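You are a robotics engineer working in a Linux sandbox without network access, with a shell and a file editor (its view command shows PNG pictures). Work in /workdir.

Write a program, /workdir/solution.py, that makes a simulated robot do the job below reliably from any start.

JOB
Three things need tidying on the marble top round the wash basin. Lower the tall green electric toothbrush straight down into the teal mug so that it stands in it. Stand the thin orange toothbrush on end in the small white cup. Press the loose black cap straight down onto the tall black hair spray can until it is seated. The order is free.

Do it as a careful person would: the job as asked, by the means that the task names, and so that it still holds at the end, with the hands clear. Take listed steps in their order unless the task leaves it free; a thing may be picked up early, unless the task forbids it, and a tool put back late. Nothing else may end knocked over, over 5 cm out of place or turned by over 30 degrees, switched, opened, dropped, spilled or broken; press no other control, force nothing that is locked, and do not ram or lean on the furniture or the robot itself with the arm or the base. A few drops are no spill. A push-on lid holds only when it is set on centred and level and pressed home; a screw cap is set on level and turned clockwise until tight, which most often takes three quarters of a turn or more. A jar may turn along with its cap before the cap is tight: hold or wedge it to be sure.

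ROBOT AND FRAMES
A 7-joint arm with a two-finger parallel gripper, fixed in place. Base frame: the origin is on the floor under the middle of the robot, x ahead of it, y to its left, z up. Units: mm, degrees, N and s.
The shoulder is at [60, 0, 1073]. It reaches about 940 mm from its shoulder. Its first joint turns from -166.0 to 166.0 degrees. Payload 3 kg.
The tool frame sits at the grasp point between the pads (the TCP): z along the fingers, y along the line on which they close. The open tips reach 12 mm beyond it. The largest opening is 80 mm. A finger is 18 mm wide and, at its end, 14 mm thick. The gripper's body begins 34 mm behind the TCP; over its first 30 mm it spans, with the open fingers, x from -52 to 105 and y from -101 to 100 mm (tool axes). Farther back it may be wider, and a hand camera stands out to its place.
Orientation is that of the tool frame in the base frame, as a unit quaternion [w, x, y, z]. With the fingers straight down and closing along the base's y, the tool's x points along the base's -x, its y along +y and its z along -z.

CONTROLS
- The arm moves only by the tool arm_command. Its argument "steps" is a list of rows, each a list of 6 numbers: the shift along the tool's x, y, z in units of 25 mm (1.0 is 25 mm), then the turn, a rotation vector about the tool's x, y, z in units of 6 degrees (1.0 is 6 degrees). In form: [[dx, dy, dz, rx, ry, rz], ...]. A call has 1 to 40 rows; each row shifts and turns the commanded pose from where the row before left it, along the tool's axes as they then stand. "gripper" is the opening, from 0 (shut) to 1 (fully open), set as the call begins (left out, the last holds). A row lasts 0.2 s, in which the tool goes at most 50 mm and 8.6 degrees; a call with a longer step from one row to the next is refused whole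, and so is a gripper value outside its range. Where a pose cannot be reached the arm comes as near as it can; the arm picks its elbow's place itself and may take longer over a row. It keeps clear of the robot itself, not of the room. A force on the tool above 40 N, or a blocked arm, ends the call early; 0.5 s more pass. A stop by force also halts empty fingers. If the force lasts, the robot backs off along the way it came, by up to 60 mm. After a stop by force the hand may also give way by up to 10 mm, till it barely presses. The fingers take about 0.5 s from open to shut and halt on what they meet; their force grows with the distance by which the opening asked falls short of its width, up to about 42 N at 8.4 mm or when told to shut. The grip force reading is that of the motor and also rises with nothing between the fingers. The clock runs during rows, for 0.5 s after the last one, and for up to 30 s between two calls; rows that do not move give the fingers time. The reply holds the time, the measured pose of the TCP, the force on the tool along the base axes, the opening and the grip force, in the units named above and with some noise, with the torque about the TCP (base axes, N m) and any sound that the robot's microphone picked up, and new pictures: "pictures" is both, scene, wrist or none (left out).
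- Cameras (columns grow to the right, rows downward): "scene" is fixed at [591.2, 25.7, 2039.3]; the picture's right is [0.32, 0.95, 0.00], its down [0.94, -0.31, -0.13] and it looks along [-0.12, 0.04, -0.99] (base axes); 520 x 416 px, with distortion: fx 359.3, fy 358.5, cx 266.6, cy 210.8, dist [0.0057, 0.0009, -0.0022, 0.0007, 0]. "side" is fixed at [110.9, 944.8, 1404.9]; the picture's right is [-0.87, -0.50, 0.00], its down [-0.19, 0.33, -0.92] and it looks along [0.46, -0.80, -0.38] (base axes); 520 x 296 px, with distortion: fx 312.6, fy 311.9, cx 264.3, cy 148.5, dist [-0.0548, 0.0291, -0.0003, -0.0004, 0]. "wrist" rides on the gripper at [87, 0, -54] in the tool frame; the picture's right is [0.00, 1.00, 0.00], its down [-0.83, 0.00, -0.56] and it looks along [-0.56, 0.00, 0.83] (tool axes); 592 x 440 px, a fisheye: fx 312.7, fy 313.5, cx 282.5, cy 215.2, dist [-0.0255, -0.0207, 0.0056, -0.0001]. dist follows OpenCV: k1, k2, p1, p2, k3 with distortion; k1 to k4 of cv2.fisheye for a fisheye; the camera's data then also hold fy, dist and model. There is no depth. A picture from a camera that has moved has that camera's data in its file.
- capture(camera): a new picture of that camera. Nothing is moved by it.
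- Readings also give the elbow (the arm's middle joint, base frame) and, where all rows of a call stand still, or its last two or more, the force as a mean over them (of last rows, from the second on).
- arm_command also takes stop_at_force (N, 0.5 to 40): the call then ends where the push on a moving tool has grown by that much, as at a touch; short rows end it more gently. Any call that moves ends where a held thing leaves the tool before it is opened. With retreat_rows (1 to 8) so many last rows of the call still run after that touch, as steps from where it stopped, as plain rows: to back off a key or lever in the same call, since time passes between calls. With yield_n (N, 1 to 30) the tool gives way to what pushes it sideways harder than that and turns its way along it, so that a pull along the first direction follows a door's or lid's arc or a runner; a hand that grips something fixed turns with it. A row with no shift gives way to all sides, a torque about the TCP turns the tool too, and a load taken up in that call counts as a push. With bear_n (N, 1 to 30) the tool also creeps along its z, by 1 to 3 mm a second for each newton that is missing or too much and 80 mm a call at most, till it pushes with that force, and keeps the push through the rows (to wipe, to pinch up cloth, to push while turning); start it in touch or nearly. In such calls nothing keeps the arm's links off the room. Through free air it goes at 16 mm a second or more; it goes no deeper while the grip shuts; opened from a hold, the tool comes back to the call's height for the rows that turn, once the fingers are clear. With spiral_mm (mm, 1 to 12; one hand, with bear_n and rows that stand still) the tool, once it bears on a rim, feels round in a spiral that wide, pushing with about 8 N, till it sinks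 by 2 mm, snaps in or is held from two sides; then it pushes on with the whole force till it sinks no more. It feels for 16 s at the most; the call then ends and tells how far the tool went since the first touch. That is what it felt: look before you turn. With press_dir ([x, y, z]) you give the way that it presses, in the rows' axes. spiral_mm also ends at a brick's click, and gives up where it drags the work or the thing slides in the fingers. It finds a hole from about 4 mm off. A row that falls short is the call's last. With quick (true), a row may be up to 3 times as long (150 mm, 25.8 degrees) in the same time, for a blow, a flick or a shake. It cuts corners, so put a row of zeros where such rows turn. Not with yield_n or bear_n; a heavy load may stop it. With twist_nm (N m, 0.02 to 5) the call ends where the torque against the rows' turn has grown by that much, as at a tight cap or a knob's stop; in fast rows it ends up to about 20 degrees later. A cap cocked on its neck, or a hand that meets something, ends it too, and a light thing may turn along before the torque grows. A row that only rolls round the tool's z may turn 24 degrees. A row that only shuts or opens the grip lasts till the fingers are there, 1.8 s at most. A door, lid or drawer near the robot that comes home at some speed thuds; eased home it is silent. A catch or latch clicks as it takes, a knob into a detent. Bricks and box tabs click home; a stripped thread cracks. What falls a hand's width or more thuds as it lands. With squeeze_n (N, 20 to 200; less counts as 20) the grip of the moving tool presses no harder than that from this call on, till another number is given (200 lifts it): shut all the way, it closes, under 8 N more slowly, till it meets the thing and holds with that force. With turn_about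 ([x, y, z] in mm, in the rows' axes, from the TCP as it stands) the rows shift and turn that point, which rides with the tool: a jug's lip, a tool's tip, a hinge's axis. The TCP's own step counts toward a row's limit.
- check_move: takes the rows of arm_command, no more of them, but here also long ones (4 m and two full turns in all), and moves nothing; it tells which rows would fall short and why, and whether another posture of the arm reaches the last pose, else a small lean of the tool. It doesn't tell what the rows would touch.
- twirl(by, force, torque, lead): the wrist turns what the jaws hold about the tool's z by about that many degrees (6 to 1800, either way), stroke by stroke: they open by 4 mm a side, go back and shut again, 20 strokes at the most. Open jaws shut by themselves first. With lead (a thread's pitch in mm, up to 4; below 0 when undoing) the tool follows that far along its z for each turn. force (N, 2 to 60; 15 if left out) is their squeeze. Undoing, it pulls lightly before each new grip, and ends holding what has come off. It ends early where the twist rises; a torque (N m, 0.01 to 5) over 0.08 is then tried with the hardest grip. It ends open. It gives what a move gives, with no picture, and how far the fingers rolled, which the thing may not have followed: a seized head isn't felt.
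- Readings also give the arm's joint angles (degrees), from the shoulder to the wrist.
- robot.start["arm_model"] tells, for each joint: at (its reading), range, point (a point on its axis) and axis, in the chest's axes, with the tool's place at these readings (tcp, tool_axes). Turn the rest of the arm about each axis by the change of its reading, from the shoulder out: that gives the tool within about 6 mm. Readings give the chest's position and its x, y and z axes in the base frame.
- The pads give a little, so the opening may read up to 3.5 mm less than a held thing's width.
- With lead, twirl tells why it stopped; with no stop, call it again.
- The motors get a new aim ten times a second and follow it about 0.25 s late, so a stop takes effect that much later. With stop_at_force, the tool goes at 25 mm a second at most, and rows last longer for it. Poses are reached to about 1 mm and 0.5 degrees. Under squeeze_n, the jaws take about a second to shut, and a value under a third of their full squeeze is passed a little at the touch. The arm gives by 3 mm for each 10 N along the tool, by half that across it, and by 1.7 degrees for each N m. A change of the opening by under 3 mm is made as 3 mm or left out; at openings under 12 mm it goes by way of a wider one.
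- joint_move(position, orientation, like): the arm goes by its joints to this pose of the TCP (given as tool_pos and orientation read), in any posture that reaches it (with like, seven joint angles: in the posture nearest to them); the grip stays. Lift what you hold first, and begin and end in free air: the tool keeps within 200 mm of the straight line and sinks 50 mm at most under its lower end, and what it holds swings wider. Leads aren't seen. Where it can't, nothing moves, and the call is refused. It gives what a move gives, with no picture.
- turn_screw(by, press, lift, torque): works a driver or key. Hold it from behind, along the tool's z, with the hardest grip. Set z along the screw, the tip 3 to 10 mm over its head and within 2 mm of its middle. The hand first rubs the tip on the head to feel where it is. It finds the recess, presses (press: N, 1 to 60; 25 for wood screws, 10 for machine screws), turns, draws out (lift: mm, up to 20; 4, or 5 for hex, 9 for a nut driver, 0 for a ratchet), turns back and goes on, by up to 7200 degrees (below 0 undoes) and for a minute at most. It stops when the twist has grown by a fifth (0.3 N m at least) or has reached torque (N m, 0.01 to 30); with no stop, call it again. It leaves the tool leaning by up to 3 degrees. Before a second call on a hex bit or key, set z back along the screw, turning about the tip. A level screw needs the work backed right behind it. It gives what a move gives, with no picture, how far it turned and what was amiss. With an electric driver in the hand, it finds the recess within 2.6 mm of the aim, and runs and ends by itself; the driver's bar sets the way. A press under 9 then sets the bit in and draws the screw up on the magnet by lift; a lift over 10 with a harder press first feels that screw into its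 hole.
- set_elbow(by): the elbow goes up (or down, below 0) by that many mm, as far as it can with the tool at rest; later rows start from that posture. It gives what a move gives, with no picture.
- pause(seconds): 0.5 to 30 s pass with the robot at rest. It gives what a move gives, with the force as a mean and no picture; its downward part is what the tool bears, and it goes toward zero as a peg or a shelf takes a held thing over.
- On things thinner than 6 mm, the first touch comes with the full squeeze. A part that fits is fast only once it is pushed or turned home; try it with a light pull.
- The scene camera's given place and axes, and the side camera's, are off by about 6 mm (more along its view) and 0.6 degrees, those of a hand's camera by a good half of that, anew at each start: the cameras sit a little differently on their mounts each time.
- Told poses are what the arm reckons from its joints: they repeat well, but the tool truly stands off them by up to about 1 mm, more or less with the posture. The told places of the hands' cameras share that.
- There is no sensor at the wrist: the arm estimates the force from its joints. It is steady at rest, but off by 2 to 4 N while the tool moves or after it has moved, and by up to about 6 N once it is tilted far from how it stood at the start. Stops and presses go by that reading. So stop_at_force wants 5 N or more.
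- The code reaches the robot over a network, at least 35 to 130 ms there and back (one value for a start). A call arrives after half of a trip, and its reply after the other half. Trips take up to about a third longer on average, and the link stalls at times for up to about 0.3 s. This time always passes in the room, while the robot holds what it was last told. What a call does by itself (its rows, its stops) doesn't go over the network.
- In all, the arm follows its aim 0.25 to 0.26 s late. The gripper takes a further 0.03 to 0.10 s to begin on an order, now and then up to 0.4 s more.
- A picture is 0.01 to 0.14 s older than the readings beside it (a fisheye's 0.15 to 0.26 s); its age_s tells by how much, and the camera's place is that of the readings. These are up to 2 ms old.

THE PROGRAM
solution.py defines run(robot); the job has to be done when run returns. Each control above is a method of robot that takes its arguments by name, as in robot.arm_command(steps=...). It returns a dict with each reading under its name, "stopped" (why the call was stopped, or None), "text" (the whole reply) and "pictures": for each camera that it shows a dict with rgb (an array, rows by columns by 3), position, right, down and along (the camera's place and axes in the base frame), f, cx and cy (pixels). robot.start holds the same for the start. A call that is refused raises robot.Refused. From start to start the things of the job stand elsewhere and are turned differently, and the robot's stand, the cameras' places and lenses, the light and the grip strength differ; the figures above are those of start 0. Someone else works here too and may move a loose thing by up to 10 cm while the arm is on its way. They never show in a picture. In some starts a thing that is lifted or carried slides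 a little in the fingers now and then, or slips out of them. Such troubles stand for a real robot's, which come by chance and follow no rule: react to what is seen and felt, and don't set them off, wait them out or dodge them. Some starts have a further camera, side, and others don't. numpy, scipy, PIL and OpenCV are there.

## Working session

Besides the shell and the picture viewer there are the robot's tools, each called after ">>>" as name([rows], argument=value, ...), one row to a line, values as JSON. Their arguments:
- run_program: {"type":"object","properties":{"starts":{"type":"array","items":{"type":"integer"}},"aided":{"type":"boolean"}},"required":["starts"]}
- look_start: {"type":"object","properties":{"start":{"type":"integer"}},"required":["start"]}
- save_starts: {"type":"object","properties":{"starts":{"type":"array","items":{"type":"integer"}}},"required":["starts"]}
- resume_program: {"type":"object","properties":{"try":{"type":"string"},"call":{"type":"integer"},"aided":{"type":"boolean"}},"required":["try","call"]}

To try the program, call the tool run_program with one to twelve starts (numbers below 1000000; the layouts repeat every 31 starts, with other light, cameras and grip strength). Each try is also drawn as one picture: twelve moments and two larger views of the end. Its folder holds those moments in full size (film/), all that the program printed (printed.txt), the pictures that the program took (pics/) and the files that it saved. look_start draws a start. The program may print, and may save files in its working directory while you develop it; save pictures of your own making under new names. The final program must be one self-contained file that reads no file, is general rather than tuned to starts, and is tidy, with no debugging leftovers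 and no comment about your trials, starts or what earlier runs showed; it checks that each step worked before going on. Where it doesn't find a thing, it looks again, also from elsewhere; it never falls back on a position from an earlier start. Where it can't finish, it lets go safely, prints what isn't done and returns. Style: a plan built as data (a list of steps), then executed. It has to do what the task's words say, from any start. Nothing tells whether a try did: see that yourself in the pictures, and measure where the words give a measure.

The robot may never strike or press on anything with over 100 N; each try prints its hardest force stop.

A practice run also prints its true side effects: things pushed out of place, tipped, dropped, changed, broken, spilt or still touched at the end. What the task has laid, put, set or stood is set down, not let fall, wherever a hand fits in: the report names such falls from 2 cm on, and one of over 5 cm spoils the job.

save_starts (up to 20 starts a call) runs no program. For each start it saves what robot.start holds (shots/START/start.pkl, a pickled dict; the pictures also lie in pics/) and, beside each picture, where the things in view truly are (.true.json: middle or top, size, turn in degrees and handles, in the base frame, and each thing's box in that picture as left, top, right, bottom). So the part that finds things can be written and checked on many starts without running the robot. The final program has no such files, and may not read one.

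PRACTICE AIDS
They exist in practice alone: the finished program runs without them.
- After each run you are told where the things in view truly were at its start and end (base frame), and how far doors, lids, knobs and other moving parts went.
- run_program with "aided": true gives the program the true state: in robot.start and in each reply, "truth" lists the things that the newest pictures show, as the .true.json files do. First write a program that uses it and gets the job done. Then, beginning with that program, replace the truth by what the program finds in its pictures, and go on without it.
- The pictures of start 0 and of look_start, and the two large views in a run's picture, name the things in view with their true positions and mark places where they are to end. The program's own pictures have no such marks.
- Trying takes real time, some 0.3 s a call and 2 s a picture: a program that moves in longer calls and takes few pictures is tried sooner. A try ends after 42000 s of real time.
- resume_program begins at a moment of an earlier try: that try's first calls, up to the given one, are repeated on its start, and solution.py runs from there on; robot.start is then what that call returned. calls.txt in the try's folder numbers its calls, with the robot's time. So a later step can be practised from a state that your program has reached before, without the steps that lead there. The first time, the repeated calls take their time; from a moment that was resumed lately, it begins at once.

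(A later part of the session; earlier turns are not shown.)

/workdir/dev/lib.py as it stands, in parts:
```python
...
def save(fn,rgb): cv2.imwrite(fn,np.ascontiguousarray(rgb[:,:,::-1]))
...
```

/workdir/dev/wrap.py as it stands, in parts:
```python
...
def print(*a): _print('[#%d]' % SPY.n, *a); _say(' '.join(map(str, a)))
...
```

```bash
cd /workdir && python3 - <<'E'
from PIL import Image, ImageDraw
import glob
tiles=[]
for s in range(100,112):
    p=sorted(glob.glob(f'runs/032_start{s}/pics/*_wrist.png'))
    print(s,[x.split('/')[-1][:3] for x in p[-6:]])
    tiles.append((s,p[-3]))
W,H=444,330
m=Image.new('RGB',(W*4,H*3))
for i,(s,p) in enumerate(tiles):
    im=Image.open(p).convert('RGB').resize((W,H))
    ImageDraw.Draw(im).text((4,4),f'{s} {p[-13:]}',fill=(255,0,0))
    m.paste(im,((i%4)*W,(i//4)*H))
m.save('tmp/caps032.png')
E
cat runs/032_start108/calls.txt | cut -c1-170 | sed -n 1,140p; ls runs/032_start108/film
```

```text
100 ['205', '207', '225', '230', '233', '239']
101 ['175', '178', '195', '200', '203', '209']
102 ['171', '173', '194', '198', '202', '208']
103 ['167', '170', '187', '192', '195', '201']
104 ['179', '181', '198', '202', '205', '212']
105 ['186', '188', '208', '212', '215', '222']
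106 ['173', '175', '208', '212', '215', '222']
107 ['172', '174', '192', '196', '200', '206']
108 ['248', '250', '269', '273', '277', '283']
109 ['194', '197', '214', '218', '221', '228']
110 ['142', '144', '162', '166', '170', '176']
111 ['222', '239', '243', '245', '249', '256']
1 1.6 s arm_command
2 3.5 s joint_move
3 4.5 s arm_command
4 7.1 s joint_move
5 8.0 s arm_command
6 9.7 s joint_move
7 11.3 s joint_move
8 12.9 s joint_move
9 13.8 s arm_command
10 15.9 s joint_move
11 17.8 s joint_move
12 18.7 s arm_command
13 20.7 s joint_move
14 22.5 s joint_move
15 24.3 s joint_move
16 26.1 s joint_move
17 27.1 s arm_command
18 55.2 s arm_command
19 57.3 s joint_move
20 59.2 s joint_move
21 60.1 s arm_command
22 63.4 s arm_command
23 64.4 s arm_command
24 67.0 s arm_command
25 67.9 s arm_command
26 70.0 s arm_command
27 71.0 s arm_command
28 73.6 s arm_command
29 74.6 s arm_command
30 77.0 s joint_move
31 77.9 s arm_command
32 85.4 s arm_command
33 86.4 s arm_command
34 89.9 s arm_command
35 90.9 s arm_command
36 93.6 s arm_command
37 96.6 s arm_command
38 99.0 s arm_command
39 100.7 s arm_command
40 103.3 s arm_command
41 104.6 s joint_move
42 106.4 s arm_command
43 108.3 s joint_move
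44 110.3 s joint_move
45 111.3 s arm_command
46 113.0 s joint_move
47 114.6 s joint_move
48 116.2 s joint_move
49 117.9 s joint_move
50 119.5 s joint_move
51 120.4 s arm_command
52 139.2 s arm_command
53 140.9 s joint_move
54 142.6 s joint_move
55 144.2 s joint_move
56 145.7 s joint_move
57 146.7 s arm_command
58 150.1 s arm_command
59 151.0 s arm_command
60 153.3 s arm_command
61 154.2 s arm_command
62 158.1 s arm_command
63 159.1 s arm_command
64 167.2 s arm_command
65 169.3 s arm_command
66 170.7 s joint_move
67 172.7 s arm_command
68 174.3 s joint_move
69 175.3 s arm_command
70 177.2 s joint_move
71 178.9 s joint_move
72 180.6 s joint_move
73 182.2 s joint_move
74 183.9 s joint_move
75 184.8 s arm_command
76 189.0 s arm_command
77 190.8 s joint_move
78 192.5 s joint_move
79 193.5 s arm_command
80 196.7 s arm_command
81 197.7 s arm_command
82 200.5 s arm_command
83 201.5 s arm_command
84 203.7 s arm_command
85 204.6 s arm_command
86 207.2 s arm_command
87 208.2 s arm_command
88 210.1 s joint_move
89 211.4 s joint_move
90 212.9 s joint_move
91 214.4 s joint_move
92 215.4 s arm_command
93 217.6 s arm_command
94 219.4 s arm_command
95 220.3 s arm_command
96 221.5 s joint_move
97 223.4 s arm_command
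98 225.0 s joint_move
99 226.5 s joint_move
100 227.9 s joint_move
101 229.3 s joint_move
102 230.3 s arm_command
103 232.1 s joint_move
104 233.8 s joint_move
105 235.5 s joint_move
106 237.1 s joint_move
107 238.8 s joint_move
108 239.8 s arm_command
109 244.4 s arm_command
110 246.5 s joint_move
111 248.2 s joint_move
112 249.9 s joint_move
113 251.6 s joint_move
114 253.3 s joint_move
115 255.1 s joint_move
116 256.0 s arm_command
117 259.3 s arm_command
118 260.2 s arm_command
119 262.8 s arm_command
120 263.8 s arm_command
121 265.9 s arm_command
122 266.9 s arm_command
123 269.5 s arm_command
124 270.5 s arm_command
125 272.7 s joint_move
126 274.6 s joint_move
127 276.4 s joint_move
128 277.4 s arm_command
129 278.4 s arm_command
130 279.4 s arm_command
131 280.4 s arm_command
132 282.3 s joint_move
133 284.3 s joint_move
134 286.1 s joint_move
135 287.1 s arm_command
136 293.2 s arm_command
137 295.0 s arm_command
138 297.5 s arm_command
139 299.0 s joint_move
140 300.9 s arm_command
00_0s.png
01_19s.png
02_70s.png
03_91s.png
04_116s.png
05_158s.png
06_200s.png
07_235s.png
08_293s.png
09_343s.png
10_427s.png
11_487s.png
```

View /workdir/tmp/caps032.png

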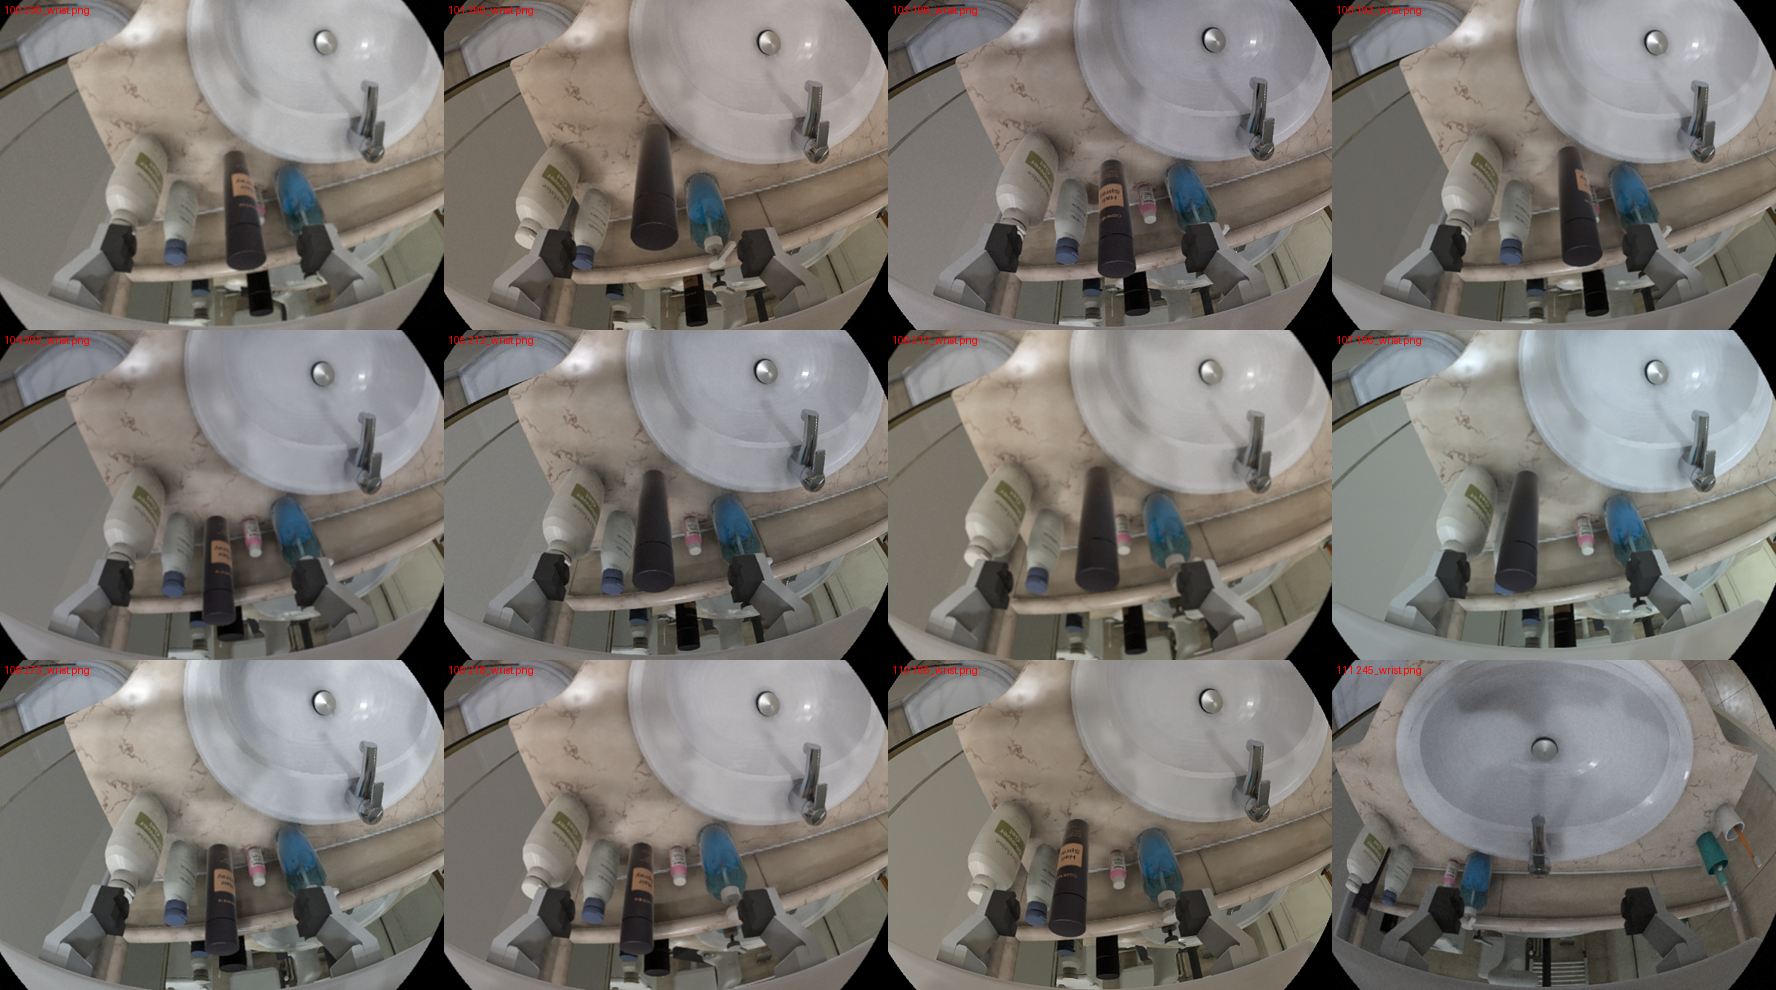

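```bash
cd /workdir && cat runs/032_start111/printed.txt; python3 - <<'E'
from PIL import Image, ImageDraw
import glob
def sheet(ps,out,cols,W,H):
    m=Image.new('RGB',(W*cols,H*((len(ps)+cols-1)//cols)))
    for i,p in enumerate(ps):
        im=Image.open(p).convert('RGB').resize((W,H))
        ImageDraw.Draw(im).text((4,4),p[-13:],fill=(255,0,0))
        m.paste(im,((i%cols)*W,(i//cols)*H))
    m.save(out)
p=sorted(glob.glob('runs/032_start111/pics/*_wrist.png'))
sheet(p[-6:],'tmp/end111.png',3,592,440)
p=sorted(glob.glob('runs/032_start108/pics/*_wrist.png'))
print([x.split('/')[-1][:3] for x in p])
q=[x for x in p if 60<=int(x.split('/')[-1][:3])<=175]
sheet(q[:30],'tmp/slip108.png',6,320,238)
E
```

```text
stand the orange toothbrush in the cup: the orange toothbrush is no longer where it was
done: stand the electric toothbrush in the mug
done: stand the orange toothbrush in the cup
done: press the cap onto the spray can
['000', '003', '006', '011', '014', '021', '026', '029', '031', '034', '036', '039', '042', '044', '058', '065', '072', '075', '077', '087', '094', '099', '101', '104', '106', '108', '114', '117', '125', '132', '141', '143', '146', '148', '150', '154', '157', '170', '177', '186', '188', '190', '192', '194', '200', '202', '204', '217', '224', '234', '236', '238', '240', '242', '246', '248', '250', '269', '273', '277', '283']
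```

View /workdir/tmp/end111.png

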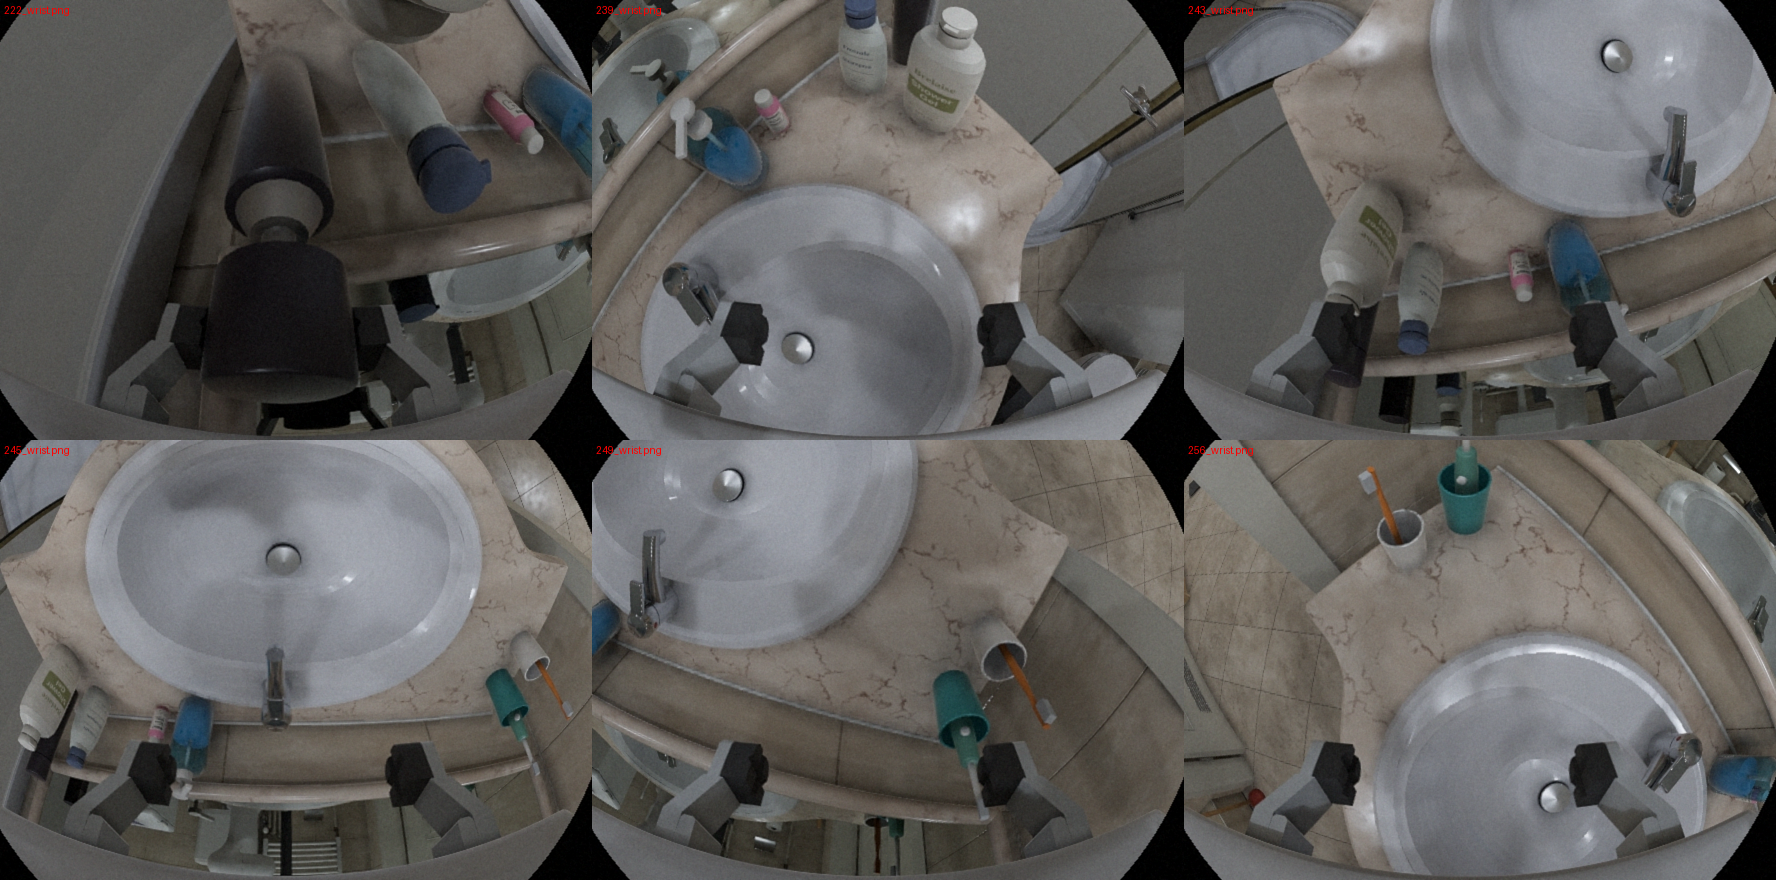

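View /workdir/tmp/slip108.png

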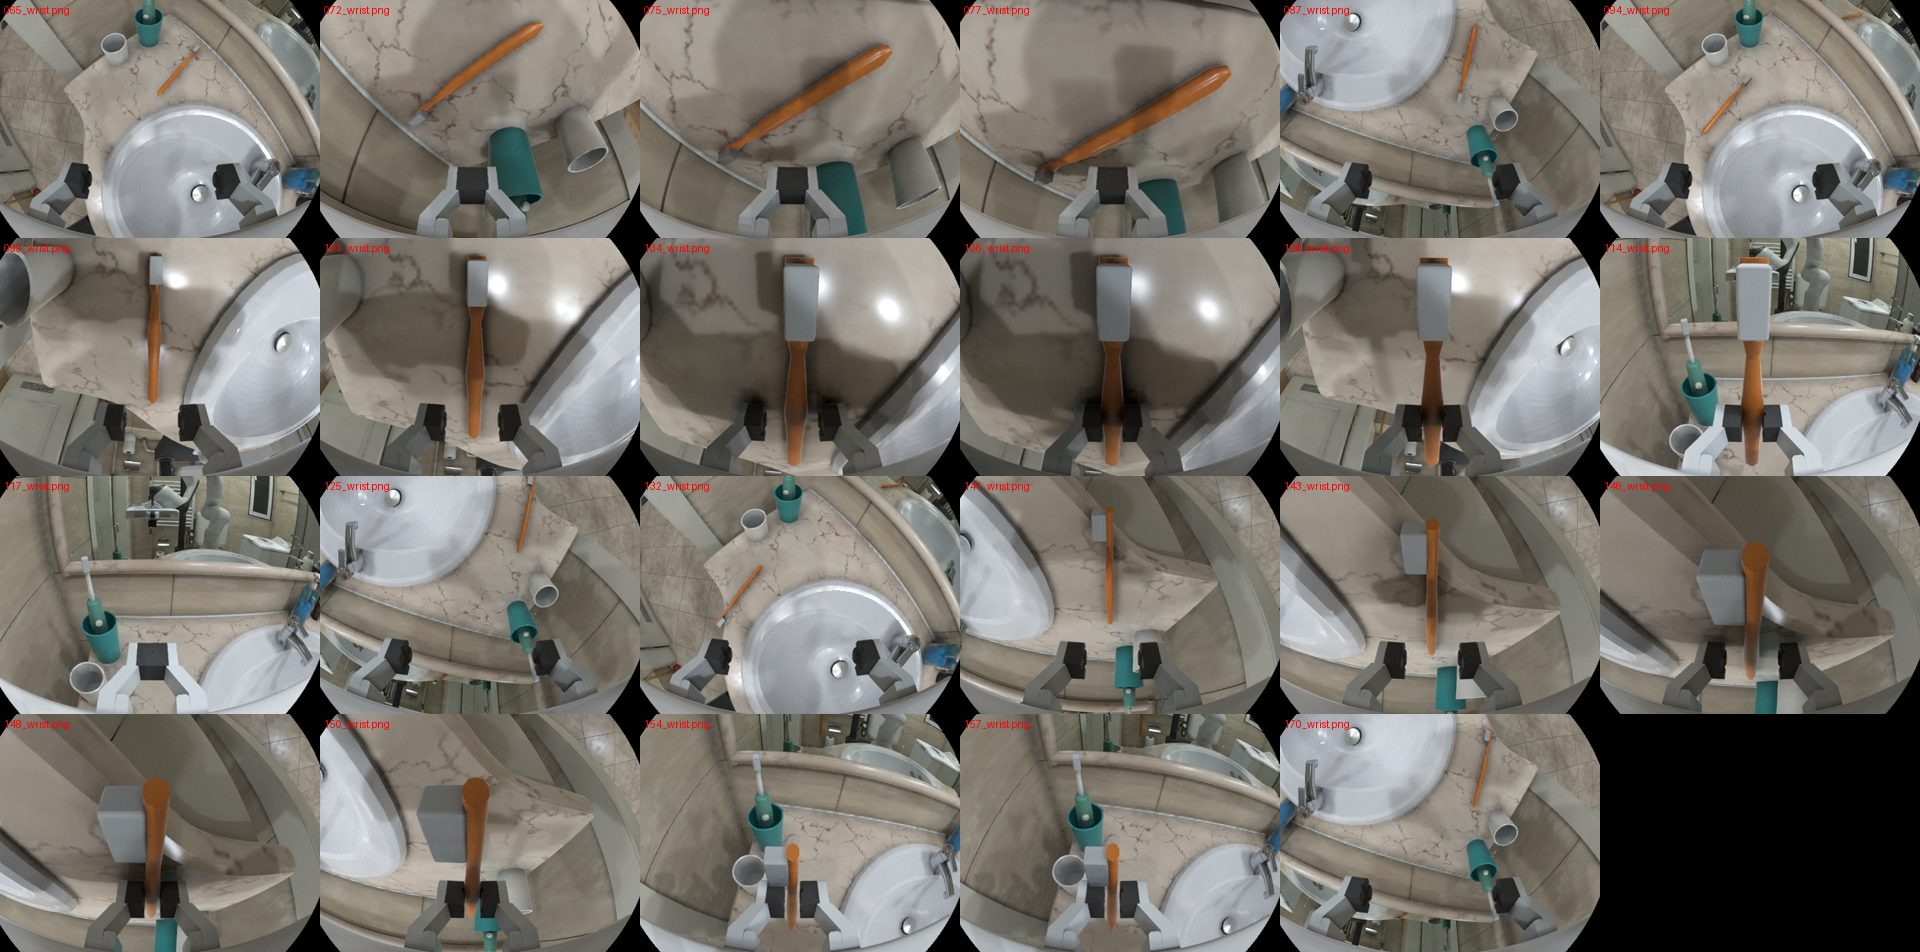

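```bash
cd /workdir && ls runs/032_start111/film; python3 - <<'E'
from PIL import Image
import numpy as np, glob
def g(im): 
    a=np.asarray(im.convert('RGB')).astype(float)/255
    return Image.fromarray((a**0.55*255).astype('uint8'))
a=g(Image.open('runs/032_start111/pics/243_wrist.png')).crop((100,260,240,420)).resize((560,640),Image.LANCZOS)
b=g(Image.open('runs/032_start111/pics/245_wrist.png')).crop((0,200,140,360)).resize((560,640),Image.LANCZOS)
f=Image.open(sorted(glob.glob('runs/032_start111/film/*.png'))[-1]).convert('RGB'); print(f.size)
f=f.resize((int(f.width*640/f.height),640))
m=Image.new('RGB',(1120+f.width,640)); m.paste(a,(0,0)); m.paste(b,(560,0)); m.paste(f,(1120,0)); m.save('tmp/can111.png')
E
```

```text
00_0s.png
01_18s.png
02_65s.png
03_85s.png
04_105s.png
05_136s.png
06_160s.png
07_215s.png
08_266s.png
09_317s.png
10_392s.png
11_445s.png
(640, 400)
```

View /workdir/tmp/can111.png

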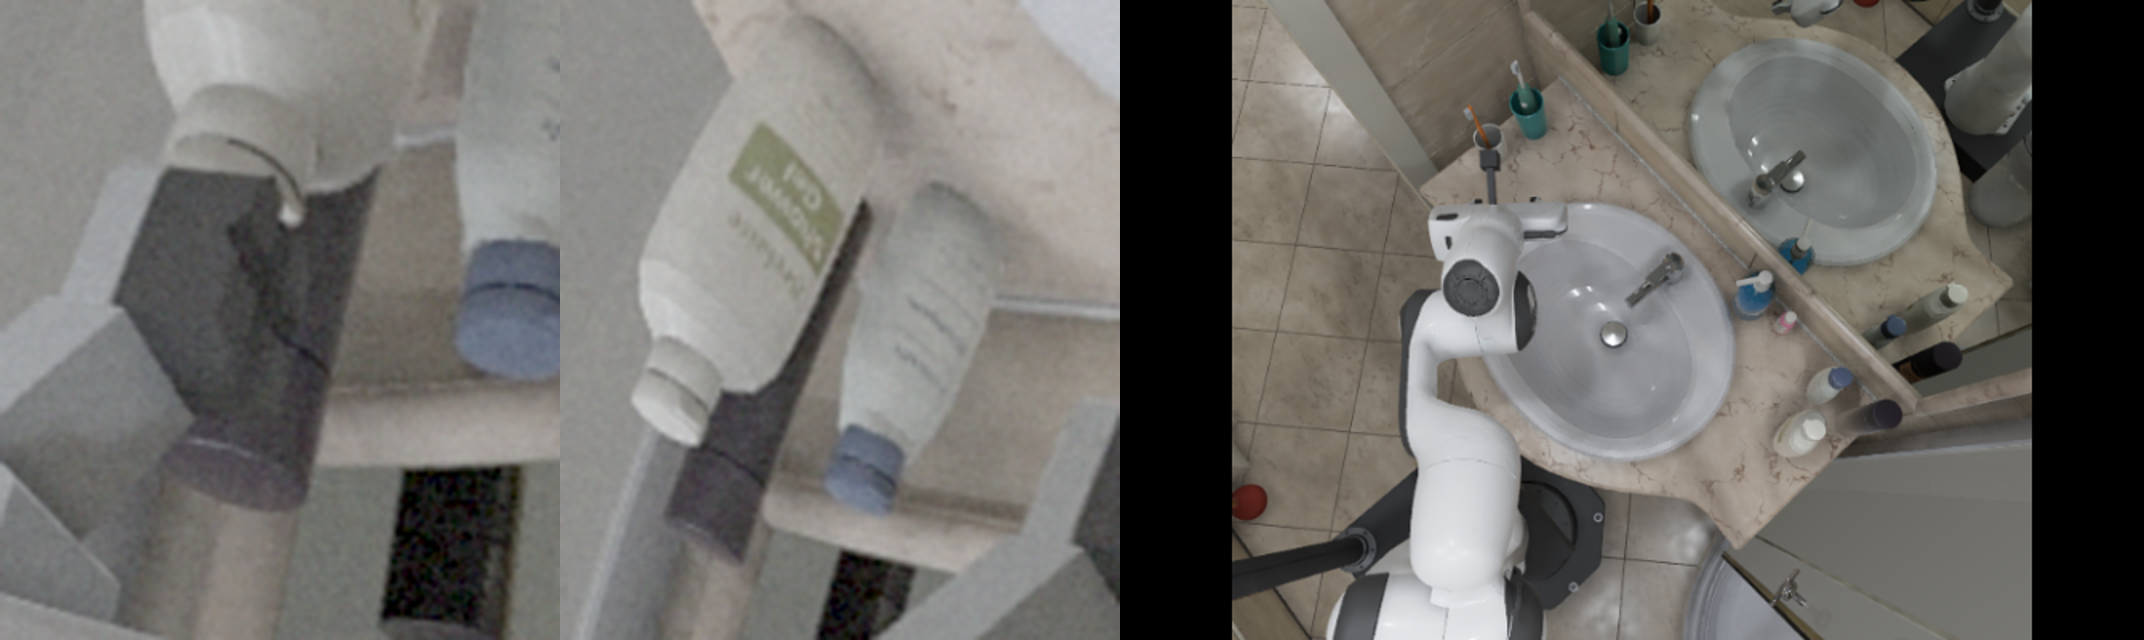

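View /workdir/runs/032_start111/film.png

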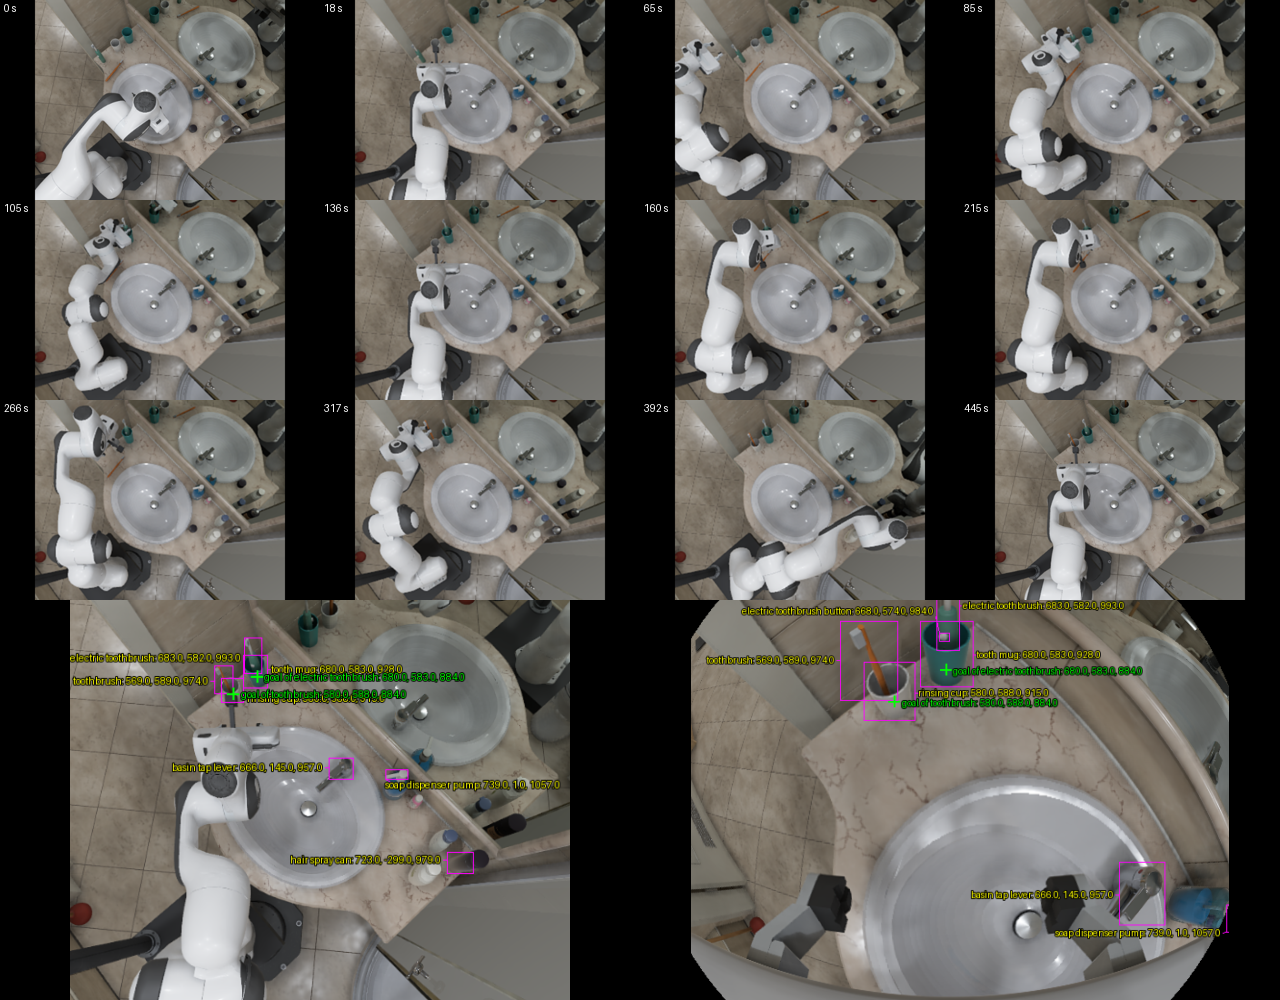

